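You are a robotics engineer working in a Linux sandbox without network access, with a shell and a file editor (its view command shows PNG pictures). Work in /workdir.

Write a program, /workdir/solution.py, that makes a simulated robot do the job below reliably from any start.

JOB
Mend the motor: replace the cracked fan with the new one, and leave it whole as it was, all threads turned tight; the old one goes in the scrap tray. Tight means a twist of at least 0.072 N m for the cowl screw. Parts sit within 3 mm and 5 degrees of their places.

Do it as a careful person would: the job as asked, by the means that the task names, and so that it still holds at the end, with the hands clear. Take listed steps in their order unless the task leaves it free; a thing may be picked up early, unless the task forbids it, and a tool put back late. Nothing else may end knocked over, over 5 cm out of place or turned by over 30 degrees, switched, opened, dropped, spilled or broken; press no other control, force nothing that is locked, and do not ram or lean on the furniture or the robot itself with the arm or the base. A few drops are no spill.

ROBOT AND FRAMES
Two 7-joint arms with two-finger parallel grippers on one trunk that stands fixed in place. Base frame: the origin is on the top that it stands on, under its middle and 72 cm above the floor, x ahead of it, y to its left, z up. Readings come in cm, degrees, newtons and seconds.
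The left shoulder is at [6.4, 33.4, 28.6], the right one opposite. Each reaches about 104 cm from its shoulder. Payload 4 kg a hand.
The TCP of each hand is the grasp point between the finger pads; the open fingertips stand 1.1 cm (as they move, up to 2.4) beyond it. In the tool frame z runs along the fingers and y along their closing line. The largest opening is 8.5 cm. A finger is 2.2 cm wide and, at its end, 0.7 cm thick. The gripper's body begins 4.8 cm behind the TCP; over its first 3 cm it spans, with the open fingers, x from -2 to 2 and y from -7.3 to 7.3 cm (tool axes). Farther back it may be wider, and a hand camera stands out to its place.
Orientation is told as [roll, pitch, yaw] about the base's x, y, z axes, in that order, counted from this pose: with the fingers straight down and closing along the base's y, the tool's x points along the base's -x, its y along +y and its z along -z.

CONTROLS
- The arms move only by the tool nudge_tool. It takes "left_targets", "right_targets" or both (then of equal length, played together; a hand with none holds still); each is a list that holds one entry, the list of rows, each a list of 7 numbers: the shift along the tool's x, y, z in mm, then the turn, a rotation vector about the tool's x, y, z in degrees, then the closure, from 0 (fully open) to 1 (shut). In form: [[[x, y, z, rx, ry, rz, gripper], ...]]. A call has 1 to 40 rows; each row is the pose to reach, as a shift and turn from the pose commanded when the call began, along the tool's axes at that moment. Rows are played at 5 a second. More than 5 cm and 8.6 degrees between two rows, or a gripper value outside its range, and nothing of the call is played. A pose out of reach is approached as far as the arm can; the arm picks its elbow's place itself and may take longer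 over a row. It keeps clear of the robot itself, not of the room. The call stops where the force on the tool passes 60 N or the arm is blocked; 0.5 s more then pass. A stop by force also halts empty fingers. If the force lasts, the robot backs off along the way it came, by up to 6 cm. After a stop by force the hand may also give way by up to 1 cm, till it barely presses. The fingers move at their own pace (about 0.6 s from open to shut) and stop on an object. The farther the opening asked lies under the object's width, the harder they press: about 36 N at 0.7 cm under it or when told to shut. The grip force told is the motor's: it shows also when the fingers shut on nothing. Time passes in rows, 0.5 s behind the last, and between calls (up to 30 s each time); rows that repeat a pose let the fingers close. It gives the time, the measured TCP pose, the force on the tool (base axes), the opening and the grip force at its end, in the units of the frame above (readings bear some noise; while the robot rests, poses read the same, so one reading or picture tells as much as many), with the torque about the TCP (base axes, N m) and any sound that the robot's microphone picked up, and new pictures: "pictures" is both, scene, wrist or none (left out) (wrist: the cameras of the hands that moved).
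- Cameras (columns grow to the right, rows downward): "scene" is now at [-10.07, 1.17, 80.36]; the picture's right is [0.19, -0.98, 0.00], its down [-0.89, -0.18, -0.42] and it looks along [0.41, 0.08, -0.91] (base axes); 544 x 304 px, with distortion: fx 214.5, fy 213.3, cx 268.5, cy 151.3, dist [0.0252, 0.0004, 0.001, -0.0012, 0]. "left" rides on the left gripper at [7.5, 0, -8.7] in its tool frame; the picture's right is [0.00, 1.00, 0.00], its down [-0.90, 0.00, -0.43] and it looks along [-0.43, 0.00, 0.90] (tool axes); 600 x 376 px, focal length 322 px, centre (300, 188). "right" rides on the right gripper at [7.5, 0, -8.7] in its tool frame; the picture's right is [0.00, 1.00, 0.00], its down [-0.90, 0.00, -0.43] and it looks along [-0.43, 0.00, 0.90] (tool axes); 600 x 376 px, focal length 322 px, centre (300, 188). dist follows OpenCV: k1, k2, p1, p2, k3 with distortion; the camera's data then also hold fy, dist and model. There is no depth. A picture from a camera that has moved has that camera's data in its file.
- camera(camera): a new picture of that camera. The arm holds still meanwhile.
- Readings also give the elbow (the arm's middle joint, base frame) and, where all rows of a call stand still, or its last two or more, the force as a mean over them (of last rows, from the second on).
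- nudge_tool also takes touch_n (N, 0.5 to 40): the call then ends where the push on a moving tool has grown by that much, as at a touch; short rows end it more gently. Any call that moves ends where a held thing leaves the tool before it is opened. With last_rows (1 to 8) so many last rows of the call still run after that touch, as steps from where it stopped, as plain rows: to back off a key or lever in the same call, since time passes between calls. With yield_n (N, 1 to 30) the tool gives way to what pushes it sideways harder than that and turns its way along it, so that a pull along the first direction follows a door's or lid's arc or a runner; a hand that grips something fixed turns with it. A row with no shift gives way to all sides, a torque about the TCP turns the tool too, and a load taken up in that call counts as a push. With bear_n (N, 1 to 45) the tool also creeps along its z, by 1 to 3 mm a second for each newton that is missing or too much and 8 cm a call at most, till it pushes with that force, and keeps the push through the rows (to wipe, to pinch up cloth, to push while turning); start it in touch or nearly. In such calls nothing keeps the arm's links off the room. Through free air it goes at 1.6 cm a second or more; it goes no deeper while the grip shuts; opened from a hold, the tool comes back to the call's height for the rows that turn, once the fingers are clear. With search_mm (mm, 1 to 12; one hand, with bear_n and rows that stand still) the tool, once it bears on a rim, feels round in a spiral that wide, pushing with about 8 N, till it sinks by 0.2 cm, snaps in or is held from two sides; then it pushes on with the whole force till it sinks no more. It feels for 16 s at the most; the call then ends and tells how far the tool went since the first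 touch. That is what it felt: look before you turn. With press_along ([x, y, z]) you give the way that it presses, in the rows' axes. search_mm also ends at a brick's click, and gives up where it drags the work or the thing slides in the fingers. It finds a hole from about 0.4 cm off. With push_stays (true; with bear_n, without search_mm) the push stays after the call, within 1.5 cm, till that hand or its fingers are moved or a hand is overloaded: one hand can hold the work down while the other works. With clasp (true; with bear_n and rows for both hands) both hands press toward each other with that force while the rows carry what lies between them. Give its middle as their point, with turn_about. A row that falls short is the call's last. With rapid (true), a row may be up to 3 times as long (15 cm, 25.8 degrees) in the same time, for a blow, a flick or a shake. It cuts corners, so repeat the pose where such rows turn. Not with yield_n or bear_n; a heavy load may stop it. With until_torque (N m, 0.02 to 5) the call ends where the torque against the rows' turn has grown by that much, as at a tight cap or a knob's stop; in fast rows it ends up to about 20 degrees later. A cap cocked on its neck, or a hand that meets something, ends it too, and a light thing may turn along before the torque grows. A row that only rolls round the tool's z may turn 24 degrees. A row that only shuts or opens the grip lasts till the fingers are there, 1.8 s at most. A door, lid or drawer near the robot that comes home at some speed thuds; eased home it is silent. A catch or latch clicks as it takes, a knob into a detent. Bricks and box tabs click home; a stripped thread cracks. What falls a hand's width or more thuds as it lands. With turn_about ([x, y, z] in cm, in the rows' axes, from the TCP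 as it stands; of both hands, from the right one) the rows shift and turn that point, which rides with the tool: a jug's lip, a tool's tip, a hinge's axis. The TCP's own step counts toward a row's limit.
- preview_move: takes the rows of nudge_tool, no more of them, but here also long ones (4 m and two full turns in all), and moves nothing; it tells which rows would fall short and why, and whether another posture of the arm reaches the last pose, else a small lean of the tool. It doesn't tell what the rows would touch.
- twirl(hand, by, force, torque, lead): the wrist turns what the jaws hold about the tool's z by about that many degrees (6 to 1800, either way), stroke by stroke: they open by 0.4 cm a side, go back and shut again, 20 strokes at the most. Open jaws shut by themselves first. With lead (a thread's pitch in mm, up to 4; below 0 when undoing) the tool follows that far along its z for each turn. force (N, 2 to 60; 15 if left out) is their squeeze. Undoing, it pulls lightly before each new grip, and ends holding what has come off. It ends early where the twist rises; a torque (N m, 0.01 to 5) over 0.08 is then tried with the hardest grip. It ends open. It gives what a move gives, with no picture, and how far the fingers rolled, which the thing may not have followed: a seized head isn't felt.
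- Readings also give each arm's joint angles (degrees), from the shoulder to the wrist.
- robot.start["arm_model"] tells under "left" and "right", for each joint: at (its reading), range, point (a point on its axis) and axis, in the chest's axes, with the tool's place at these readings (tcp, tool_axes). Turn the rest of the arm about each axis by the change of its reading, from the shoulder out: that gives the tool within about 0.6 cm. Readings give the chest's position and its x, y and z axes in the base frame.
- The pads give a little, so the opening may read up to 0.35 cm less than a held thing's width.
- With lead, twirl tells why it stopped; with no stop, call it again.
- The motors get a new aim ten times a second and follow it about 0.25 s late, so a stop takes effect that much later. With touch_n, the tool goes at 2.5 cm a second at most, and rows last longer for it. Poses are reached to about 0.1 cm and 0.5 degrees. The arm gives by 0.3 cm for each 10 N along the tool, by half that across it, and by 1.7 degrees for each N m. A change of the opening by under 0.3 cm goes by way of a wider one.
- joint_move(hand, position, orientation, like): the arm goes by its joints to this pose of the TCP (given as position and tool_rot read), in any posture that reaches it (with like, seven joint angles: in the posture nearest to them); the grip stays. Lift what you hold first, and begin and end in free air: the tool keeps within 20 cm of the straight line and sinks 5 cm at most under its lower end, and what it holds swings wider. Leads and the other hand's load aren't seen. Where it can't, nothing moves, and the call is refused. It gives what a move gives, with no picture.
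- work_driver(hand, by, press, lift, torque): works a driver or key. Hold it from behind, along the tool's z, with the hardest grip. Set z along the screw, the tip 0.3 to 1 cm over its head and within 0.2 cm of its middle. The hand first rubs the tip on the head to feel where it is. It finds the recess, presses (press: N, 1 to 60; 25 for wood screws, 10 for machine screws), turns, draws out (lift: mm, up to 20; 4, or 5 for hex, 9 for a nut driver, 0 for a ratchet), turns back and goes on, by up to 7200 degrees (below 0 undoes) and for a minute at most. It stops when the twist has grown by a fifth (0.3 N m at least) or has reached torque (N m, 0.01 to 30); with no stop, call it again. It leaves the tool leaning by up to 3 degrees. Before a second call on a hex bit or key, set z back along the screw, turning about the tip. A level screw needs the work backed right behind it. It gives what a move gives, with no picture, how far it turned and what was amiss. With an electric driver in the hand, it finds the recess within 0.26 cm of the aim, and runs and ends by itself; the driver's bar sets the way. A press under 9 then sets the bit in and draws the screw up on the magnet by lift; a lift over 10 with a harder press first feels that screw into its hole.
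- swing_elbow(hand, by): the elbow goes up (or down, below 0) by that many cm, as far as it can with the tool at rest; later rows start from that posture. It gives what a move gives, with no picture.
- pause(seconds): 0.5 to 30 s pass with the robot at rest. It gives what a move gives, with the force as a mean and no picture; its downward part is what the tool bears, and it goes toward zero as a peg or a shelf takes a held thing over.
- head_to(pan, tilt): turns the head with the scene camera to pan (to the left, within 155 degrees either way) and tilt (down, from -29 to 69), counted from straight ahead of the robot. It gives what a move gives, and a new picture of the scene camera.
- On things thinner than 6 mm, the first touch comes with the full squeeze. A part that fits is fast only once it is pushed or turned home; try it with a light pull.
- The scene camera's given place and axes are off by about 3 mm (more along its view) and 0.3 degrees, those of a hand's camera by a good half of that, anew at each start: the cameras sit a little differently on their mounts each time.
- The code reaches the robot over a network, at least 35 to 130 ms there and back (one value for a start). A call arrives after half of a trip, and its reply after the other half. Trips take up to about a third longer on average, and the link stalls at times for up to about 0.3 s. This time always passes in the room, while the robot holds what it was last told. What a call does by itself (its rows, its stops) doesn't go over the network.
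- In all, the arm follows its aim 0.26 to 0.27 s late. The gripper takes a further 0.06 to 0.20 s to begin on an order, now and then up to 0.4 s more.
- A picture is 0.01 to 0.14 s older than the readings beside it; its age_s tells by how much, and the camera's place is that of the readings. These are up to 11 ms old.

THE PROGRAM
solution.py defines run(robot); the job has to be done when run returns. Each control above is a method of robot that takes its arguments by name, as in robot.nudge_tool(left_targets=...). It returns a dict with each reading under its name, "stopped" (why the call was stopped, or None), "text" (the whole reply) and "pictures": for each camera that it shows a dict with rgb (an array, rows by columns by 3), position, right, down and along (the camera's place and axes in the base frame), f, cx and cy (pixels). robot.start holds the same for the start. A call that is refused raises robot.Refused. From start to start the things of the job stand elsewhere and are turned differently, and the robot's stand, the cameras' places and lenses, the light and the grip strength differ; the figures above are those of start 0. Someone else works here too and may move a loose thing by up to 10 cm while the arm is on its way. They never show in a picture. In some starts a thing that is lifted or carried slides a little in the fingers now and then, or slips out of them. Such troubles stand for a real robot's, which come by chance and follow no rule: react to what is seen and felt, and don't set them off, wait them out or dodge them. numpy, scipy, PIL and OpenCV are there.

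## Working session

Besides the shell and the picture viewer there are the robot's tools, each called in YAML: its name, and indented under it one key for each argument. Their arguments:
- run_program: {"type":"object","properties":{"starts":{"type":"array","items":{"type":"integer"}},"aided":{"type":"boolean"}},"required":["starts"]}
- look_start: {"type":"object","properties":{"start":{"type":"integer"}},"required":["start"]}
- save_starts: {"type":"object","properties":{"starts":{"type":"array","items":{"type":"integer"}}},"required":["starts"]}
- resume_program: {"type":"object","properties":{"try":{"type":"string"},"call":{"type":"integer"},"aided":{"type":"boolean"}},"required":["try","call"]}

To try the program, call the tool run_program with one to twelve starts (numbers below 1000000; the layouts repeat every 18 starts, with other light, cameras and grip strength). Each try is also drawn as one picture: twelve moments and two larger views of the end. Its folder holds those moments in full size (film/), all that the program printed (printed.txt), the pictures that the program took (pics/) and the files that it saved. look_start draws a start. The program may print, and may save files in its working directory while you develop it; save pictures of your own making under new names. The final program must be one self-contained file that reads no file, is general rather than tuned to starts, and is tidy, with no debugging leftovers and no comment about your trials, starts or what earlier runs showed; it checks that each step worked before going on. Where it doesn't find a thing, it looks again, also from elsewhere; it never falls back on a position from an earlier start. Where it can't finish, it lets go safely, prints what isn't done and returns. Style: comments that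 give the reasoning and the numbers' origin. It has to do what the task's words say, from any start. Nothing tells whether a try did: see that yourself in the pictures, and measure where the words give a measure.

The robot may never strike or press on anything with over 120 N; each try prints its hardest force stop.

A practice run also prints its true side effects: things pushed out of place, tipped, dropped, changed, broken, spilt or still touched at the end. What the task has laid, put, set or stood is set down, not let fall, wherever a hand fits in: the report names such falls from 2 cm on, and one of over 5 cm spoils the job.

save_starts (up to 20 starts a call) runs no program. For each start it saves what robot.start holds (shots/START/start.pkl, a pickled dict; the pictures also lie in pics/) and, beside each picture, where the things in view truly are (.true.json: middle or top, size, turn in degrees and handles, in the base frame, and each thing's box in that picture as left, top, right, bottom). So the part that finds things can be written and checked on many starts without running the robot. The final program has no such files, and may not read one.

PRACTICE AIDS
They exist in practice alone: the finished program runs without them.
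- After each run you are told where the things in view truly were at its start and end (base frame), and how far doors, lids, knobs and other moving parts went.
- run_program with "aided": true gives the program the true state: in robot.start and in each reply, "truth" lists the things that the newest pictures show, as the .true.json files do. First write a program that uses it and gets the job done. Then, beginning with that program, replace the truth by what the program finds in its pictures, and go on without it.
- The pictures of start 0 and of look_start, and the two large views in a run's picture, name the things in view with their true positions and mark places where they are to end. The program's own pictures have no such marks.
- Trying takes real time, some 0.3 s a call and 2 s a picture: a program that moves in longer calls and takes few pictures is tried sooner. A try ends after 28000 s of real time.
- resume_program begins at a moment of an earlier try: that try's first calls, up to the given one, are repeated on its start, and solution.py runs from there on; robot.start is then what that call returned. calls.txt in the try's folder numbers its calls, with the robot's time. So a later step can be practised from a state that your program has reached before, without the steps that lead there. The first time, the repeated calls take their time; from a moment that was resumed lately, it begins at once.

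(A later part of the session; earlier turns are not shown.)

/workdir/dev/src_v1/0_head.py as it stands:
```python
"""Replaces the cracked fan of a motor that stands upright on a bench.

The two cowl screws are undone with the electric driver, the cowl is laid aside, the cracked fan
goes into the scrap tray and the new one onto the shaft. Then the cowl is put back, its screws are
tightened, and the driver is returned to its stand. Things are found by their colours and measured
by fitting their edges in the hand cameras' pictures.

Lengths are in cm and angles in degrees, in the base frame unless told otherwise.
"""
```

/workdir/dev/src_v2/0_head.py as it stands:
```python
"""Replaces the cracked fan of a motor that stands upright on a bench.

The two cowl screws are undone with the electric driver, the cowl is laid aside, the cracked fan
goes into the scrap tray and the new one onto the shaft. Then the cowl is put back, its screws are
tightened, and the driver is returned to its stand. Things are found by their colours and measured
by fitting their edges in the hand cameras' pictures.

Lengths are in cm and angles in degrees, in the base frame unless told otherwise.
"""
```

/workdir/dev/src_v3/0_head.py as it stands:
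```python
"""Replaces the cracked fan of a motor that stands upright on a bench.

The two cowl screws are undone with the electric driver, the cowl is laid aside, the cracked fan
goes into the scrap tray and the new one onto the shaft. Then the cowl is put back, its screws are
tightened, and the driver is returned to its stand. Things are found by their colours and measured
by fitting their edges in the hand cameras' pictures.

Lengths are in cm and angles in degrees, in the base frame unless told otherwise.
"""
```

```bash
cd /workdir; sed -n 1,370p src/e_job.py
```

```text
# ---------------------------------------------------------------------- finding and handling

STEEP = 25.0    # the hand leans with a part up to this; beyond, it would need too much room
TWISTS = (0, 110, -110)     # turns of the hand that put its camera on three sides of a place


def is_home(pose, seat, turn=4.0):
    """Whether a part sits where it belongs. The job allows 0.3 cm and 5 degrees."""
    miss = seat.inverse() @ pose
    return np.linalg.norm(miss.p) < 0.3 and miss.tilt < 4 and abs(wrap(miss.heading, 180)) < turn


class Workplace:
    """The robot at its bench: what it knows of the things there, and how it handles them."""

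    def __init__(self, robot):
        self.robot, self.readings = robot, robot.start
        self.arms = [Arm(self, 'left'), Arm(self, 'right')]
        self.trunk = np.array(robot.start['chest position'])
        self.bench = Bench()
        self.pictures = []
        self.where = {}         # kind: its pose as last seen or left
        self.dropped = set()    # the kinds that lie as they fell
        self.making_way = False

    def call(self, control, **arguments):
        reply = getattr(self.robot, control)(**arguments)
        if 'left_position' in reply:
            self.readings = reply
        return reply

    @property
    def motor(self):
        return self.where[MOTOR]

    @property
    def peg(self):
        """Where the cowl's foot is when it hangs over the top of the standing driver."""
        return self.where[DRIVER]([0, 0, DRIVER.height - COWL_DEPTH])

    def note(self, kind, pose):
        self.where[kind] = pose
        self.bench.things[kind.name] = (pose.p, kind.radius, pose.p[2] + kind.height)

    def other(self, arm):
        return self.arms[arm is self.arms[0]]

    # Choosing hands and headings.

    def pillars(self):
        """Trunk and shoulders, with the distance that a passing hand and its camera keep."""
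        return [(self.trunk, 16.0)] + [(arm.shoulder, 16.0) for arm in self.arms]

    def discomfort(self, arm, poses):
        """How awkward poses of about one height are: for the last joint, for the reach, and for
        the room that the camera and the gripper's sides have."""
        heights, z = self.bench.heights(), poses[0].p[2]
        lens_room, side_room = self.bench.room(heights > z + CAMERA_UP - 1), self.bench.room(heights > z + 3)
        costs = []
        for pose in poses:
            cost = (arm.twist(pose) / 100) ** 4 + max(0, 2.0 - arm.slack(pose)) + pose.tilt / 8
            lens, sides = pose([CAMERA_OUT - 2, 0, 0]), pose([[0, 5, 0], [0, -5, 0]])
            for centre, _ in self.pillars():
                cost += max(0, 13.0 - apart(lens, centre)) + max(0, 14.0 - apart(pose.p, centre))
            cost += max(0, 7.0 - lens_room[self.bench.index(lens)])
            costs.append(cost + max(0, 4.0 - side_room[self.bench.index(sides)].min()))
        return np.array(costs)

    def best(self, arm, poses):
        return poses[self.discomfort(arm, poses).argmin()]

    def easiest(self, arm, p):
        return self.best(arm, [arm.leaning(p, heading) for heading in range(0, 360, 15)])

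    def hand_for(self, *places, fine=True):
        """The arm that is most at ease at all these places of the TCP. Fine work goes to the one
        whose camera is calibrated, unless that is much worse off."""
        def cost(arm):
            total = -(3.0 if fine else 0.6) * arm.calibrated
            for p in places:
                total += self.discomfort(arm, [self.easiest(arm, p)])[0]
                # Reaching past the trunk brings the forearm close to it.
                total += max(0, 12.0 - apart(np.linspace(arm.shoulder, p, 30), self.trunk).min())
            return total
        return min(self.arms, key=cost)

    def make_way(self, worker, line):
        """Moves the other arm aside if it is near the worker's way, best to where it is out of the
        way of all the work. The wall is at the bench's back, so the hand isn't parked that way, nor
        does it pass close by its shoulder, which would swing the elbow out."""
        idle = self.other(worker)

        def distance(p, places):
            lanes = np.linspace(worker.shoulder, places, 10).reshape(-1, 3)
            return apart(np.linspace(idle.shoulder, p, 7)[3:, None], lanes).min()
        now = idle.pose.p
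        # Two hands with their cameras need 21 cm between them; 26 leaves a margin.
        if self.making_way or distance(now, line) > 26:
            return
        work = np.vstack([line] + [place for place, _, _ in self.bench.things.values()])
        back = self.bench.back(self.where[MOTOR].p if MOTOR in self.where else line[-1])
        places = [np.r_[(idle.shoulder + 27 * direction(a))[:2], 42.0] for a in range(-150, 151, 10)]
        places = [p for p in places if (p - idle.shoulder) @ back < 3 and apart(p, self.trunk) > 22
                  and abs(idle.bearing(p) - idle.bearing(now)) < 125
                  and all(apart(np.linspace(now, p, 20), thing).min() > min(gap, apart(now, thing) - 1)
                          for thing, gap in ((self.trunk, 19), (worker.pose.p, 24)))]
        place = max(places, default=now, key=lambda p: min(distance(p, line), 30) + 0.5 * min(distance(p, work), 34)
                    - 0.03 * apart(p, now))
        if distance(place, line) > distance(now, line) + 2:
            self.making_way = True
            try:
                idle.travel(hanging(place, idle.bearing(place)))
            finally:
                self.making_way = False

    # Looking.

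    def look(self, arm):
        picture = Picture(self.call('camera', camera=arm.name)['pictures'][arm.name], arm)
        self.pictures.append(picture)
        if not arm.load:
            self.bench.add(picture)
        return picture

    def look_round(self):
        """Three pictures of the head's camera, which together cover the bench."""
        pictures = [Picture(self.call('head_to', pan=pan, tilt=65)['pictures']['scene']) for pan in (60, -60, 0)]
        for picture in pictures:
            self.bench.add(picture)
        return pictures

    def look_down(self, arm, place, height, twist=None):
        """A picture from above place, with the hand turned as is easiest or by about twist. What
        the hand holds hides the picture's lower part, so a laden hand stands back by 4 cm."""
        p = np.r_[place[:2], max(height, arm.clearance([place])[0])]
        turns = np.arange(0, 360, 15) if twist is None else twist + np.arange(-30, 31, 15)
        pose = self.best(arm, [arm.leaning(p, arm.bearing(p) + turn) for turn in turns])
        if arm.load:
            pose = arm.leaning(pose([-4, 0, 0]), pose.heading)
        try:
            arm.travel(pose)
        except (Short, self.robot.Refused):
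            pass    # the view from where the hand got to may do as well
        return self.look(arm)

    def within_reach(self, arm, p):
        return arm.slack(arm.leaning(p, 0)) >= 1.0 and apart(p, arm.shoulder) > 12 and apart(p, self.trunk) > 10

    def outlooks(self, arms, last):
        """Pictures to search in, from ever more places: the newest ones, a hand's from high over
        where the thing was last, turned three ways, the head's, and a hand's from round about."""
        def from_above(place, twist=None):
            able = [arm for arm in arms if self.within_reach(arm, place + 40 * UP)]
            able.sort(key=lambda arm: apart(place, arm.shoulder))
            return [self.look_down(arm, place, 40.0, twist) for arm in able[:1]]
        yield self.pictures[-3:]
        for twist in TWISTS:
            yield from_above(last, twist)
        yield self.look_round()
        places = self.bench.cells[::20, ::20][self.bench.room(~self.bench.bare)[::20, ::20] > 3]
        for place in sorted(places, key=lambda p: apart(p, last))[:5]:
            yield from_above(place)

    def locate(self, kind, arm=None):
        """Looks closely at the likeliest places till the thing is found. A part that has fallen
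        may lie anyhow, so that is looked at from three sides. The driver is of use only upright."""
        arms, tried = [arm] if arm else self.arms, []
        anyhow = kind in self.dropped and kind is not DRIVER
        height = max(kind.height + 20, 28 if kind is TRAY or anyhow else 0)
        last = (self.where.get(kind) or self.where.get(MOTOR) or self.arms[0].pose).p * [1, 1, 0]
        looks = kind.looks[:2] if anyhow else kind.looks
        within = 35 if kind.seat and kind in self.where else 90

        def guesses():
            if kind in self.where:
                yield last
            for pictures in self.outlooks(arms, last):
                found = [spot for picture in pictures for spot in spots([picture], looks, last, within)]
                found = [p for _, p in sorted(found, key=lambda spot: -spot[0])
                         if any(self.within_reach(hand, p + height * UP) for hand in arms)]
                yield from [p for p in found if all(apart(p, q) > 5 for q in tried)][:1]
        for place in guesses():
            tried.append(place)
            hand = arm or self.hand_for(np.r_[place[:2], kind.height], fine=False)
            if anyhow:
                perches = [self.motor([0, 0, kind.seat + z]) for z in (0.3, 2.0)] + [self.peg]
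                pose = kind.fallen([self.look_down(hand, place, height, twist) for twist in TWISTS], place, perches)
            else:
                pose = self.sight(kind, self.look_down(hand, place, height), place, 14)
            if pose:
                return self.note(kind, pose)
        if anyhow or not kind.seat:
            raise Trouble(f'the {kind.name} is nowhere to be seen right side up')
        self.dropped.add(kind)      # it may have been knocked over
        return self.locate(kind, arm)

    def sight(self, kind, picture, near, within):
        """The thing's pose if the picture shows it near there: on the motor, on the driver or
        on the bench."""
        if kind is COWL and apart(near, self.peg) < 3:
            pose = kind.fitted(picture, [standing(self.peg, 0)], 1.0, (0.5, 0.5, 0.3, 3, 3, 10))
            if pose:
                return pose
        if kind.seat and apart(near, self.motor.p) < 5:
            pose, seat = kind.on_motor(picture, self.motor), self.motor.shifted(UP * kind.seat)
            if pose:
                # The seat is known better than one picture can tell it.
                return standing(seat.p, pose.heading) if is_home(pose, seat, 10) else pose
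        return kind.find(picture, near, within)

    def calibrate(self, arm):
        """Fits the motor's place and the error of the camera's mount together. An error of the
        mount turns with the hand while the motor stays, and two heights tell a shift from a
        tilt, so six views give both to about 0.03 cm."""
        motor = self.motor
        pictures = []
        for height, twist in ((45, 0), (45, 120), (31, 120), (31, 0), (31, -120), (45, -120)):
            arm.travel(arm.leaning(motor.p + UP * height, arm.bearing(motor.p) + twist))
            pictures.append(self.look(arm))
        # A first fit that knows nothing of the mount is a few pixels off in the other views.
        seen = [MOTOR.best_fit(picture, [motor], 1.0, MOTOR.give)[0].p for picture in pictures]
        motor = standing(np.median(seen, 0) * [1, 1, 0], motor.heading)

        def placed(change):
            return [picture.given @ picture.given.changed(change[:6]).inverse() @ motor.changed(change[6:])
                    for picture in pictures]
        # The mount is off by about 0.17 cm and 0.17 degrees.
        change, share = MOTOR.shape.fit(pictures, placed, np.array([0.17] * 6 + [1, 1, 0, 0, 0, 3]))
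        if share < MOTOR.least:
            raise Trouble("the motor can't be measured")
        arm.mount, arm.calibrated = change[:6], True
        self.note(MOTOR, motor.changed(change[6:]))

    # Taking and setting down.

    def grasps(self, arm, kind):
        """The hand's poses for holding the thing. The fingers close along the driver's bar and
        along the cowl's ears, so that the camera sees a pad, or both screws."""
        thing = self.where[kind]
        p = thing([0, 0, kind.grip_height])
        if thing.tilt > STEEP:
            # An upright hand takes the hub or knob with a corner of its pads (2.2 cm wide).
            out = angle_of(thing.R[:, 2])
            p = thing([0, 0, kind.grip_height - FINGER_DEPTH]) + UP * FINGER_DEPTH + 1.1 * direction(out)
            return [arm.leaning(p, out + turn) for turn in (0, 180)]
        headings = thing.heading + np.array({COWL: (90, 270), DRIVER: (0, 180)}.get(kind, range(0, 360, 18)))
        poses = [hanging(p, heading, thing.lean) for heading in headings]
        return poses if arm.slack(poses[0]) >= 1.0 else [arm.leaning(p, heading) for heading in headings]

    def approach(self, arm, kind):
        """Goes to 5 cm over the thing until a picture from there shows it just as expected, as
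        it may have been moved meanwhile. Returns the pose for holding it."""
        above = UP * (max(kind.height - kind.grip_height, 0) + 5.0)
        for _ in range(6):
            planned = self.best(arm, self.grasps(arm, kind))
            arm.closure = 1 - kind.opening / WIDEST
            arm.travel(planned.shifted(above))
            expected, picture = self.where[kind], self.look(arm)
            if kind in self.dropped:
                # It was measured just now, and from here it may show only its edge.
                seen = kind.fitted(picture, [expected], 0.8, FREE) or expected
            else:
                seen = self.sight(kind, picture, expected.p, 8)
            if not seen:
                self.locate(kind, arm)
                continue
            self.note(kind, seen)
            grasp = min(self.grasps(arm, kind), key=lambda pose: abs(wrap(pose.heading - planned.heading)))
            if apart(grasp.p, planned.p) < 1.0 and abs(wrap(grasp.heading - planned.heading)) < 10:
                arm.settle(grasp.shifted(above), within=0.1)
                return grasp
        raise Trouble(f"the {kind.name} doesn't stay where it is seen")

    def grip(self, arm, kind):
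        for _ in range(4):
            grasp = self.approach(arm, kind)
            touched = arm.feel(grasp.p - arm.pose.p, 8.0, 0.5)
            # A touch at the very end only means that the thing lies a little higher than measured.
            if np.linalg.norm(grasp.p - arm.pose.p) < 0.8:
                arm.settle(arm.pose.shifted(UP * 0.3) if touched else grasp)
                if abs(arm.shut() - kind.width) < 0.4:
                    arm.load, arm.grip = kind, arm.pose.inverse() @ self.where[kind]
                    return self.dropped.discard(kind)
            arm.open_to(kind.opening + 1.0)
            arm.rise(6.0, 2.0)
            self.locate(kind, arm)
        raise Trouble(f"the {kind.name} can't be gripped")

    def take(self, arm, kind):
        """Grips the thing and lifts it clear of what it stood on or in. Returns a picture of it."""
        for _ in range(3):
            self.grip(arm, kind)
            thing, grasp = self.where[kind], arm.pose
            # Nothing here weighs over 3 N, so 12 N mean that it is still fastened.
            if arm.feel(thing.R[:, 2] * 2.0, 12.0, 0.4):
                arm.move(grasp, stride=0.3)
                self.release(arm, thing)
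                raise Stuck(f"the {kind.name} doesn't come off")
            self.bench.forget(kind.name)
            arm.move(arm.pose.shifted(thing.R[:, 2] * 8.0 if kind is DRIVER else UP * 3.0), stride=2.0)
            picture = self.check_grip(arm)
            if thing.tilt <= STEEP:
                return picture
            self.put_aside(arm)     # there it lies flat and can be taken properly
        raise Trouble(f"the {kind.name} doesn't lie flat")

    def check_grip(self, arm):
        """Measures where the load is in the fingers now, as it may have slid."""
        picture = self.look(arm)
        arm.grip = arm.load.held(picture, arm.pose, arm.grip) or arm.grip
        return picture

    def release(self, arm, pose):
        kind = arm.load
        arm.open_to(kind.opening)
        self.note(kind, pose)
        arm.rise(9.0 if kind is DRIVER else 6.0)

    def holding(self, arm, place, headings):
        """The easiest way to have the load upright at place: the load's pose."""
        hand = self.best(arm, [standing(place, heading) @ arm.grip.inverse() for heading in headings])
        return hand @ arm.grip

    def bring(self, arm, pose, above):
        """Carries the load to so many cm over pose, and makes sure of its place in the hand."""
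        arm.travel(pose.shifted(UP * above) @ arm.grip.inverse())
        return self.check_grip(arm)

    def aim(self, arm, pose, above, within=0.06):
        arm.settle(pose.shifted(UP * above) @ arm.grip.inverse(), arm.grip.p, within)

    def over(self, arm, place, above):
        """Brings the load to so many cm over place. Returns the pose in which it will touch down
        there, and a picture. It is upright, unless the hand would have to lean too far for that,
        or has to lean at the end of its reach; then it lands on its rim."""
        hand = self.holding(arm, place, range(0, 360, 15)) @ arm.grip.inverse()
        if hand.tilt > STEEP or arm.slack(hand) < 1.0:
            hand = self.easiest(arm, place + UP * arm.load.grip_height)
        pose = hand @ arm.grip
        pose = Pose(place + UP * arm.load.radius * np.sin(np.radians(pose.tilt)), pose.R)
        return pose, self.bring(arm, pose, above)

    def set_down(self, arm, pose, above):
        """Lowers the load, which has been brought so many cm over pose, till it stands there. If
        it meets something before, it is kept. Returns whether it was set down."""
        self.aim(arm, pose, above)
        if not arm.feel(-UP * (above - 1.0), 4.0, 0.5):
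            arm.feel(-UP * 2.0, 4.0)
        reached = arm.pose @ arm.grip
        # A part that has swung in the fingers touches up to 2 cm sooner.
        if reached.p[2] > pose.p[2] + 2.0:
            arm.rise(above, 2.0)
            return False
        self.release(arm, standing(reached.p * [1, 1, 0], reached.heading))
        return True

    def put_aside(self, arm):
        for _ in range(3):
            spot = self.free_spot(arm)
            if self.set_down(arm, self.over(arm, spot, 2.5)[0], 2.5):
                return
            self.bench.bare[apart(self.bench.cells, spot) < 5] = False
        raise Trouble('there is no free place on the bench')

    def insert(self, arm, seat, above):
        """Lowers the load, which has been brought so many cm over its seat, till it is home. Where
        it is held up, the hand feels round for the way in, or else measures and aims anew."""
        kind = arm.load
```

```bash
cd /workdir; sed -n 370,720p src/e_job.py; cat dev/mk.sh dev/mkinj.sh dev/inject.py
```

```text
        kind = arm.load

        def short():
            return arm.pose(arm.grip.p)[2] - seat.p[2]
        for _ in range(4):
            self.aim(arm, seat, above)
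            arm.feel(-UP * (above + 0.5), 4.0)
            if short() > 0.25:
                # Feeling round would sweep the cowl's loose screws over. The driver runs from a
                # push of 7 N on, its own 3 N included.
                if kind is not COWL:
                    arm.bear(3.0 if kind is DRIVER else 6.0, 5, search_mm=3)
                arm.feel(-UP * (short() + 0.5), 4.0)
            if short() <= 0.35:
                return self.release(arm, seat)
            arm.rise(above - short(), 0.5)
            self.check_grip(arm)
        raise Trouble(f"the {kind.name} doesn't go home")

    def free_spot(self, arm):
        """A bare place near the motor where the arm is at ease, with room for the cowl (6.8 cm
        from its middle to its ears' ends) and for the hand over it."""
        bench = self.bench
        heights = bench.heights()
        room, tall = bench.room(~bench.bare | (heights > 0)), bench.room(heights > 10)
        reach = apart(bench.cells, arm.shoulder)
        score = 5 * np.minimum(room, 8.5) + 1.5 * np.minimum(tall, 11) - 0.3 * apart(bench.cells, self.motor.p)
        score -= 20 * np.maximum(7.3 - room, 0)
        score -= 0.3 * np.maximum(np.abs(arm.bearing(bench.cells)) - 100, 0)
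        score -= 3 * (np.maximum(25 - reach, 0) + np.maximum(reach - 62, 0))
        score -= 3 * np.maximum(19 - apart(bench.cells, self.trunk), 0)
        score -= 3 * np.maximum(22 - apart(bench.cells, self.other(arm).shoulder), 0)
        return bench.cells[np.unravel_index(score.argmax(), score.shape)]

    def after_slip(self, arm):
        """The load has left the fingers. It is looked for under the place where that was noticed."""
        kind, fallen = arm.load, arm.pose @ arm.grip
        print(f'The {kind.name} slipped out of the fingers; picking it up again.')
        self.release(arm, standing(fallen.p * [1, 1, 0], fallen.heading))
        self.dropped.add(kind)
        self.locate(kind, arm)


# ------------------------------------------------------------------------------------- the job

class Job(Workplace):
    """The screws are only undone till they are free. They stay in the cowl's ears and travel with
    it, so they can't get lost and are back over their holes when the cowl is."""

    def __init__(self, robot):
        super().__init__(robot)
        self.stand = None       # the driver's pose in its stand
        self.loose = set()      # the sides (1 and -1 along the ears) whose screws are undone

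    def survey(self):
        self.pictures = [Picture(self.robot.start['pictures']['scene'])]
        self.bench.add(self.pictures[0])
        self.pictures += self.look_round()[:2]
        self.locate(MOTOR)
        for side in (1, -1):    # the terminal box is on one of these sides
            self.bench.things[f'box {side}'] = (self.motor([0, 7 * side, 0]), 5.0, 13.0)
        driver = max((spot for picture in self.pictures for spot in spots([picture], DRIVER.looks, self.motor.p, 60)),
                     key=lambda spot: spot[0], default=(0, self.motor.p))[1]
        self.calibrate(self.hand_for(self.motor.p + UP * 17, driver + UP * 19))
        # Nothing is taken apart before all that is needed has been seen.
        calibration_views = self.pictures[-6:]
        for kind in (DRIVER, NEW_FAN, TRAY):
            views = sorted(calibration_views, key=lambda picture: -max(
                [score for score, _ in spots([picture], kind.looks, self.motor.p, 60)], default=0))
            pose = next(filter(None, (kind.find(picture, self.motor.p, 60) for picture in views)), None)
            if pose:
                self.note(kind, pose)
            else:
                self.locate(kind)
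        for kind in (COWL, OLD_FAN):
            self.note(kind, self.motor.shifted(UP * kind.seat))

    # The driver.

    def take_driver(self):
        screws = self.motor([[SCREW_OUT, 0, 32], [-SCREW_OUT, 0, 32]])
        arm = self.hand_for(self.where[DRIVER]([0, 0, DRIVER.grip_height]), *screws)
        picture = self.take(arm, DRIVER)
        driver = self.where[DRIVER]
        # It goes back turned as it was at first. Under the cowl it may have turned a little.
        heading = either_way((self.stand or driver).heading, driver.heading)
        self.find_stand(picture, driver([0, 0, STAND_TOP - DRIVER.foot]), heading)
        return arm, picture

    def find_stand(self, picture, near, heading):
        """The stand's hole leaves the bit only 0.15 cm of play, so it is measured whenever the
        bit hangs over it."""
        hole, share = STAND_HOLE.place(picture, [Pose(near * [1, 1, 0])], 25, (1, 1, 0, 0, 0, 0))
        self.stand = standing((hole.p if share > 0.7 else near * [1, 1, 0]) + UP * DRIVER.foot, heading)
        self.bench.things['stand'] = (self.stand.p, 6.2, STAND_TOP)

    def stow_driver(self, arm):
        # From 10 cm up the bit doesn't hide the hole.
        self.find_stand(self.bring(arm, self.stand, 10.0), self.stand.p, self.stand.heading)
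        self.insert(arm, self.stand, STAND_TOP + 0.2)
        seen = DRIVER.find(self.look(arm), self.stand.p, 2)
        if not seen:
            raise Trouble("the driver doesn't stand in its stand")
        self.note(DRIVER, seen)

    def set_way(self, arm, picture, inward):
        """The hand that holds the driver can't reach its bar, and the other hand has no room
        there. So the bar's end is pushed against the end of a lug, which is as high as the bar
        when the bit's tip is 1.8 cm over the bench."""
        for _ in range(5):
            seen = way_bar(picture, arm.pose @ arm.grip)
            if not seen:
                arm.rise(4.0)       # for another background
                picture = self.check_grip(arm)
                continue
            drives_in, end = seen
            if drives_in == inward:
                return
            # The bar sticks out to 3.2 cm from the axis and has 1 cm to go; it starts 0.8 cm off.
            outward = [side * self.motor.R[:, 0] for side in (1, -1)]
            starts = [standing(self.motor.p + out * (LUG_END + 4.0) + UP * 1.8, angle_of(-out * end) - 90)
                      for out in outward]
            choice = self.discomfort(arm, [start @ arm.grip.inverse() for start in starts]).argmin()
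            self.bring(arm, starts[choice], 1.5)
            self.aim(arm, starts[choice], 0.0)
            arm.feel(-outward[choice] * 1.9, 9.0)
            arm.move(starts[choice].shifted(UP * 0.5) @ arm.grip.inverse())
            picture = self.check_grip(arm)
        raise Trouble("the driver's way bar doesn't go over")

    def tip_height(self, arm):
        return arm.pose(arm.grip.p)[2]

    def onto_screw(self, arm, side, top):
        """Sets the bit into the screw's recess with a push too light to start the driver. The
        bit finds the recess from 0.26 cm off."""
        pose = self.holding(arm, self.motor([side * SCREW_OUT, 0, top]), self.motor.heading + np.arange(0, 360, 30))
        self.bring(arm, pose, 3.6)
        self.aim(arm, pose, 0.6)
        arm.bear(6.0, 5)

    def off_screw(self, arm):
        arm.bear(1.0, 3)
        arm.rise(1.0, 0.25)
        arm.rise(4.0)

    def undo(self, arm, side):
        """A push of 12 N runs the driver. The screw rises by 0.4 cm and then turns on the spot."""
        start = None
        for _ in range(3):
            self.onto_screw(arm, side, SCREW_TOP)
            arm.bear(12.0, 3)
            start = min(start or np.inf, self.tip_height(arm))
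            arm.bear(12.0, 30)
            height = self.tip_height(arm)
            self.off_screw(arm)
            if height > min(start + 0.25, SCREW_TOP + 0.3):
                return self.loose.add(side)
        raise Trouble("a cowl screw doesn't come undone")

    def tighten(self, arm, side):
        """Runs the screw in till the twist is 0.15 N m, twice the 0.072 asked, and stops before
        the bit cams out. Only rows that turn are watched for a twist, so they roll a little.
        A second run, which has to stop at once, and the head's height prove that it is tight.
        Returns False if there is no screw."""
        for _ in range(3):
            self.onto_screw(arm, side, SCREW_TOP + 0.5)
            # A loose screw stands 0.4 cm proud. In an empty hole the running bit would jam.
            if side in self.loose and self.tip_height(arm) < SCREW_TOP + 0.15:
                self.off_screw(arm)
                return False
            self.loose.discard(side)
            stops = [arm.bear(12.0, rows, 0.2, until_torque=0.15)['stopped'] for rows in (40, 20)]
            tight = 'torque' in (stops[1] or '') and -0.5 < self.tip_height(arm) - SCREW_TOP < 0.15
            self.off_screw(arm)
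            if tight:
                return True
        raise Trouble("a cowl screw doesn't get tight")

    # The steps. Each can be begun anew after a slip.

    def loosen_screws(self):
        arm, picture = self.take_driver()
        self.set_way(arm, picture, inward=False)
        for side in (1, -1):
            self.undo(arm, side)
        self.stow_driver(arm)

    def remove_cowl(self):
        arm = self.hand_for(self.where[COWL]([0, 0, COWL.grip_height]), self.peg + UP * COWL.grip_height)
        try:
            picture = self.take(arm, COWL)
        except Stuck:
            self.loosen_screws()
            picture = self.take(arm, COWL)
        self.right_screws(arm, picture)
        self.hang_up(arm)

    def hang_up(self, arm):
        """On the bench the cowl would push its screws up out of the ears, and they might topple.
        Over the top of the standing driver it hangs like a hat, with the screws free. A push of
        4 N would start the driver, so the last rows are very short."""
        pose = self.holding(arm, self.peg, range(0, 360, 15))
        self.bring(arm, pose, COWL_DEPTH + 1.4)
        self.aim(arm, pose, COWL_DEPTH + 1.4)
        if arm.feel(-UP * (COWL_DEPTH + 1.0), 3.0, 0.4) or not arm.feel(-UP * 0.8, 1.0, 0.04):
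            arm.rise(6.0, 2.0)      # the driver's top isn't where it was seen
            return self.put_aside(arm)
        self.release(arm, arm.pose @ arm.grip)
        if not self.sight(COWL, self.look(arm), self.peg, 3):
            self.dropped.add(COWL)
            self.locate(COWL, arm)

    def scrap_old_fan(self):
        above = TRAY_HEIGHT + 1.5
        for _ in range(3):
            arm = self.hand_for(self.where[OLD_FAN]([0, 0, 4]), self.where[TRAY].p + UP * 4, fine=False)
            self.take(arm, OLD_FAN)
            for _ in range(3):
                pose, picture = self.over(arm, self.where[TRAY].p * [1, 1, 0] + UP * TRAY_FLOOR, above)
                # The tray may have been moved meanwhile. Its walls leave the fan 2.4 cm of play.
                _, share = TRAY.shape.place(picture, [self.where[TRAY]], 12, TRAY.give)
                if share > 0.4 and self.set_down(arm, pose, above):
                    break
                self.locate(TRAY, arm)
            else:
                raise Trouble("the cracked fan doesn't go into the tray")
            if any(score > 0.3 for score, _ in spots([self.look(arm)], FAN_IN_TRAY, self.where[OLD_FAN].p, 4)):
                return
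        raise Trouble("the cracked fan isn't seen in the tray")

    def right_screws(self, arm, picture):
        """If the cowl has stood on the bench, a screw may have toppled and jammed in its ear.
        Rocking the lifted cowl lets it slide back in."""
        for _ in range(3):
            if screws_stand(picture, arm.pose @ arm.grip, hanging_free=True):
                return
            level = arm.pose
            arm.move(*[level @ Pose(R=rotation(12 * direction(a))) for a in range(0, 360, 90)], level)
            picture = self.check_grip(arm)

    def start_screws(self, arm, picture, seat):
        """Lowers the cowl till its hanging screws stand in their threads, and then home. They find
        the threads only from within 0.2 cm. They may hang that far off in the ears, and a long move
        may end that far off too. So the screws are aimed, not the cowl, and anew after each short
        step while they touch down, 0.65 cm before the cowl."""
        goal = seat.shifted(-screws_offset(picture, arm.pose @ arm.grip))
        above = arm.pose(arm.grip.p)[2] - seat.p[2]
        self.aim(arm, goal, above)
        if above < 1.5 or not arm.feel(-UP * (above - 1.2), 4.0, 0.3):
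            for step in (0.95, 0.8, 0.65, 0.5):
                above = min(above, step)
                self.aim(arm, goal, above, within=0.04)
        self.insert(arm, seat, above)

    def fetch(self, kind, above):
        """Brings a part to so many cm over its seat, either way round. Returns the arm, the seat
        and a picture."""
        arm = self.hand_for(self.motor.p + UP * 17, self.where[kind]([0, 0, kind.grip_height]))
        picture = self.take(arm, kind)
        if kind is COWL:
            self.right_screws(arm, picture)
        seat = self.holding(arm, self.motor.p + UP * kind.seat, self.motor.heading + np.array([0, 180]))
        return arm, seat, self.bring(arm, seat, above)

    def fit_new_fan(self):
        # The fan has more play on its shaft than the job allows, so its turn is checked closely.
        for turn in (2.5, 2.5, 3.5, 4.5):
            arm, seat, _ = self.fetch(NEW_FAN, 2.7)     # 0.5 cm over the shaft's end
            self.insert(arm, seat, 2.7)
            seen = self.sight(NEW_FAN, self.look(arm), seat.p, 8)
            if seen and is_home(seen, seat, turn):
                return
            self.note(NEW_FAN, seen or seat)
        raise Trouble("the new fan doesn't sit right")

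    def ease_cowl(self):
        """A screw that has missed its thread leans, and hangs straight again once the cowl is lifted
        a little. The other may have caught already, so the pull is gentle. Returns as fetch does."""
        arm = self.hand_for(self.motor.p + UP * 17)
        self.grip(arm, COWL)
        arm.feel(UP * 1.3, 5.0, 0.1)
        seat = standing(self.motor.p + UP * COWL.seat, either_way(self.motor.heading, self.where[COWL].heading))
        return arm, seat, self.check_grip(arm)

    def refit_cowl(self):
        for attempt in range(5):
            cowl = self.motor.shifted(UP * COWL.seat).inverse() @ self.where[COWL]
            if np.linalg.norm(cowl.p) < 1.0 and cowl.tilt < 10:
                arm, seat, picture = self.ease_cowl()
            else:
                arm, seat, picture = self.fetch(COWL, 3.8)      # the screws' tips pass over the fan's hub
            self.start_screws(arm, picture, seat)
            picture = self.look(arm)
            seen = self.sight(COWL, picture, seat.p, 8)
            self.note(COWL, seen or seat)
            # If the screws look wrong time and again, tightening them will tell.
            if seen and is_home(seen, seat) and (screws_stand(picture, seen, hanging_free=False) or attempt >= 3):
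                return
        raise Trouble("the cowl doesn't sit right")

    def tighten_screws(self):
        arm, picture = self.take_driver()
        self.set_way(arm, picture, inward=True)
        there = [self.tighten(arm, side) for side in (1, -1)]
        self.set_way(arm, self.check_grip(arm), inward=False)      # as it was found
        self.stow_driver(arm)
        if not all(there):
            raise Trouble('a cowl screw is missing')
        seen = self.sight(COWL, self.look_down(arm, self.motor.p, 28.0), self.motor.p, 5)
        if not (seen and is_home(seen, self.motor.shifted(UP * COWL.seat))):
            raise Trouble("the cowl doesn't sit right")

    def persist(self, step):
        """Begins a step anew after each slip, and once after any other trouble."""
        second_chance = True
        for _ in range(6):
            try:
                return step()
            except Slipped as slip:
                self.after_slip(slip.arm)
            except (Trouble, self.robot.Refused) as trouble:
                if not second_chance:
                    raise
                print(f'Trying again, as {trouble}.')
                second_chance = False
                self.let_go()
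        raise Trouble('the part keeps slipping out of the fingers')

    def let_go(self):
        """Puts away what a hand still holds. Failing that, it is let go where it touches down."""
        for arm in self.arms:
            try:
                if arm.load:
                    arm.follow([arm.pose.shifted(UP * 5)], 1.0)
                    (self.stow_driver if arm.load is DRIVER else self.put_aside)(arm)
            except (Trouble, Slipped, self.robot.Refused):
                if arm.load:
                    kind, grip = arm.load, arm.grip
                    arm.load = None
                    arm.feel(-UP * (arm.pose(grip.p)[2] + 0.5), 4.0, 0.5)
                    self.note(kind, arm.pose @ grip)
                    self.dropped.add(kind)
                    arm.open_to(kind.opening)
            arm.follow([arm.pose.shifted(UP * np.clip(35 - arm.pose.p[2], 0, 12))], 2.0)
#!/bin/bash
cd /workdir
cat src/0_head.py src/a_geometry.py src/b_picture.py src/c_vision.py src/d_arm.py src/e_job.py src/f_run.py > solution.py
[ "$1" = final ] || cat dev/log.py >> solution.py
python3 -c "
import ast,sys
ast.parse(open('solution.py').read())
import importlib.util as u
s=u.spec_from_file_location('solution','solution.py'); m=u.module_from_spec(s); s.loader.exec_module(m); print('ok')"
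python3 -m pyflakes solution.py 2>/dev/null | head
wc -l solution.py
#!/bin/bash
cd /workdir; dev/mk.sh; echo "DROPS = $1" >> solution.py; cat dev/inject.py >> solution.py

# dev only: lets a carried part go at a random moment, to practise the recovery
_nudge = Arm.nudge
LEFT = dict(DROPS); RNG = []
def nudge(self, rows, **options):
    if not RNG: RNG.append(np.random.default_rng(int(self.robot.start['pictures']['scene']['rgb'].sum())))
    kind = self.load
    if kind and LEFT.get(kind.name, 0) > 0 and 'bear_n' not in options and len(rows) > 2:
        p = 1 / 16 if any(f.name == 'travel' for f in traceback.extract_stack()) else 1 / 200
        hit = np.flatnonzero(RNG[0].random(len(rows)) < p)
        if len(hit):
            k = hit[0]; LEFT[kind.name] -= 1
            wide = 1 - (kind.width + 1.2) / WIDEST
            rr = [[float(x) for x in r] + [1.0 if i < k else wide] for i, r in enumerate(list(rows[:k + 2]) + [rows[:k + 2][-1]] * 2)]
            self.job.call('nudge_tool', **{f'{self.name}_targets': [rr]})
            print('DROP', kind.name, 'from', self.pose(self.grip.p).round(1), 'rel motor', self.job.motor.inverse()(self.pose(self.grip.p)).round(1))
            return _nudge(self, [np.zeros(6)] * 3)
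    return _nudge(self, rows, **options)
Arm.nudge = nudge
_as = Workplace.after_slip
def after_slip(self, arm):
    kind = arm.load
    try: _as(self, arm)
    finally:
        n = {'cowl': 'fan cowl', 'driver': 'electric cross screwdriver'}.get(kind.name, kind.name); t = self.T.get(n)
        last = [t for t in self.readings.get('truth', []) if t['name'] == 'cowl screw' and kind is COWL]
        print('  TRUE', t and (t['centre'], t.get('tilt')), '| est', self.where[kind]([0, 0, kind.height / 2]).round(1), round(self.where[kind].tilt), [(s['centre'], s.get('tilt')) for s in last])
Workplace.after_slip = after_slip
```

```bash
cd /workdir; cp -r src dev/src_v4; dev/mk.sh; cat dev/log.py; cat dev/odd.py
```

```text
ok
1661 solution.py


import pickle, traceback, time
np.set_printoptions(precision=2, suppress=True, linewidth=200)
def _f(pose): return 'None' if pose is None else '%s h%.1f l%s' % (pose.p, pose.heading, pose.lean[:2])
def _wrap(cls, name, text):
    inner = getattr(cls, name)
    def outer(self, *a, **k):
        t = time.process_time()
        r = inner(self, *a, **k)
        s = text(self, r, *a, **k)
        if s: print('    ' + s + (' (%.1fs)' % (time.process_time() - t) if time.process_time() - t > 1.5 else ''))
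        return r
    setattr(cls, name, outer)
_Job = Job
class Job(_Job):
    n = 0; T = {}
    def call(self, control, **a):
        r = _Job.call(self, control, **a)
        for t in r.get('truth', []): self.T[t['name']] = t
        if control in ('camera', 'head_to'):
            cam = a.get('camera', 'scene'); self.n += 1
            arm = {x.name: x for x in self.arms}.get(cam)
            tag = '<'.join(f.name for f in traceback.extract_stack()[::-1] if f.name not in ('call', 'look', 'outer', 'run', 'persist', '<module>', '_run') and 'solution' in f.filename)[:60]
            pickle.dump(dict(tag=tag, cam=cam, data=r['pictures'][cam], truth=r.get('truth'), T=dict(self.T), mount=None if arm is None else arm.mount,
                             read={k: v for k, v in self.readings.items() if k not in ('pictures', 'truth', 'text')},
                             where={k.name: (v.p, v.R) for k, v in self.where.items()}, load=arm and arm.load and arm.load.name,
                             grip=None if arm is None or arm.grip is None else (arm.grip.p, arm.grip.R)), open('p%03d.pkl' % self.n, 'wb'))
            print('%3d %3.0fs %s %s' % (self.n, self.readings['time_s'], cam[0], tag), *([arm.pose.p.round(1), 'q', arm.read('joint angles').round().astype(int)] if arm else []))
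        if control == 'joint_move': print('    straightened', a['hand'], np.round(r[a['hand'] + '_joint angles']))
        if control == 'swing_elbow': print('    elbow up', np.round(r[a['hand'] + '_joint angles']))
        if r.get('stopped'):
            arm = self.arms['right_targets' in a]
            print('    stop:', r['stopped'][:90], arm.pose.p, arm.read('contact_force'))
        odd = [l[:200] for l in r.get('text', '').split('\n') if any(w in l for w in ('reach', 'short', 'sound', 'heard', 'felt', 'search'))]
        if odd: print('    !!', control, odd)
        return r
SH = []
def _sh():
    s = ' #' + ','.join('%.2f' % x for x in SH[-3:]); SH.clear(); return s
_wrap(Kind, 'best_fit', lambda s, r, *a: SH.append(r[1]))
_wrap(Shape, 'place', lambda s, r, p, poses, reach, spread, *a: SH.append(r[1]) if tuple(spread) == (0.3, 0.2, 0.3, 1, 3, 3) else None)
_wrap(Kind, 'fitted', lambda s, r, p, poses, leeway, give: 'peg %s' % _f(r) + _sh() if s is COWL and give[3] == 3 else None)
_wrap(Kind, 'find', lambda s, r, p, near, within: 'find %s near %s: %s' % (s.name, np.round(near[:2], 1), _f(r)) + _sh())
JS = []
_wrap(Shape, 'fit', lambda s, r, pictures, *a: JS.append(r[1]) if len(pictures) == 3 else None)
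_wrap(Kind, 'fallen', lambda s, r, p, near, m: 'fallen %s near %s: %s' % (s.name, np.round(near[:2], 1), _f(r)) + ' #%.2f' % max(JS, default=0) + _sh()[:0] + str(JS.clear())[:0])
_wrap(Shape, 'place', lambda s, r, p, poses, reach, *a: 'tray check %.2f' % r[1] if s is TRAY.shape and reach == 12 and len(poses) == 1 else None)
_wrap(Kind, 'on_motor', lambda s, r, p, m: 'on_motor %s: %s' % (s.name, _f(r and m.inverse() @ r)) + _sh())
_wrap(Kind, 'held', lambda s, r, p, h, g: 'held %s: %s' % (s.name, _f(r and g.inverse() @ r)) + _sh())
_wrap(Workplace, 'calibrate', lambda s, r, arm: 'calibrated %s mount %s motor %s' % (arm.name, arm.mount, _f(s.motor)))
_wrap(Workplace, 'free_spot', lambda s, r, arm: 'free spot %s' % r)
_wrap(_Job, 'find_stand', lambda s, r, *a: 'stand %s' % _f(s.motor.inverse() @ s.stand))
_wrap(Arm, 'bear', lambda s, r, n, rows, *a, **k: 'bear %s x%d tip %s' % (n, rows, s.job.motor.inverse()(s.pose(s.grip.p))) if n > 1 else None)
_wrap(Arm, 'shut', lambda s, r: 'shut %.2f' % r)
_wb = way_bar
def way_bar(p, d):
    r = _wb(p, d); print('    way', r); return r
_ss = screws_stand
def screws_stand(*a, **k):
    r = _ss(*a, **k); print('    screws stand', r or None); return r
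_persist = _Job.persist
def persist(self, step):
    print('==', step.__name__)
    try: return _persist(self, step)
    except Exception:
        print(traceback.format_exc()[-900:]); print(self.readings['text'][-700:])
        for a in self.arms: self.look(a)
        raise
    finally:
        h = self.bench.heights(); cv2.imwrite('map_%s.png' % step.__name__, np.hstack([self.bench.bare * 255, h * 9]).astype(np.uint8))
_Job.persist = persist
_run = run
def run(robot):
    import io, contextlib, sys
    buf = io.StringIO()
    class Tee:
        def write(s, x): buf.write(x); f.write(x); f.flush()
        def flush(s): pass
    with open('log.txt', 'w') as f, contextlib.redirect_stdout(Tee()):
        try: _run(robot)
        except Exception: print(traceback.format_exc()[-1200:])
    L = buf.getvalue().strip().split('\n')
    print('\n'.join([l[:200] for l in L[:-1] if any(w in l for w in ('slipped out of the fingers;', 'Stopped', 'Trying', 'DROP', 'TRUE', 'FAILED', 'TAKEN'))] + [L[-1][:200]]))
_so = screws_offset
def screws_offset(*a, **k):
    r = _so(*a, **k); print('    screws offset', r); return r
import sys,re,glob
for f in sorted(glob.glob(f'/workdir/runs/{sys.argv[1]}_start*/log.txt'),key=lambda f:int(re.findall(r'start(\d+)',f)[0])):
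    out=[]; last=''; step=''; n=0
    for l in open(f):
        l=l.rstrip()
        if l.startswith('=='): step=l[3:9]
        m=re.match(r' *(\d+) +(\d+)s (\w) (\S*)',l)
        if m and not l.startswith('    '): last=m.group(1)+m.group(3); 
        m=re.match(r'    held (.*): \[(.*?)\] h(\S+) l\[(.*?)\]',l)
        if m:
            p=[float(x) for x in m.group(2).split()]; a=[float(x) for x in m.group(4).split()]+[float(m.group(3))]
            if max(map(abs,p))>0.3 or max(map(abs,a))>2.5: out.append(f'{last} held {m.group(1)} {p} {a}')
        elif 'None' in l and (step!='survey' or 'motor' in l): out.append(last+' '+l.strip()[:50])
        elif 'swing_elbow' in l: pass
        elif 'slipped' in l or 'Stopped' in l or 'Trying' in l: out.append(last+' '+l[:70])
        elif '!!' in l and 'click' not in l: out.append(last+' '+l.strip()[3:190])
        elif 'stop:' in l and 'as much as was asked' not in l and 'torque grew' not in l: out.append(last+' '+l.strip()[:150])
        elif 'straightened' in l: out.append(last+' str')
        elif re.match(r'    bear (3|6).0 x5',l):
            t=[float(x) for x in l.split('[')[1].split(']')[0].split()]; n+=1
            if abs(abs(t[0])-5.8)>0.22 or abs(t[1])>0.22 or n>4: out.append(last+' '+l.strip())
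        elif 'on_motor' in l:
            m=re.search(r'\[(.*?)\] h(\S+) l\[(.*?)\]',l); p=[float(x) for x in m.group(1).split()]
            if abs((float(m.group(2))+90)%180-90)>2 or max(map(abs,p[:2]))>0.2: out.append(last+' '+l.strip())
    print(f.split('/')[-2][4:],'|',' | '.join(out))
```

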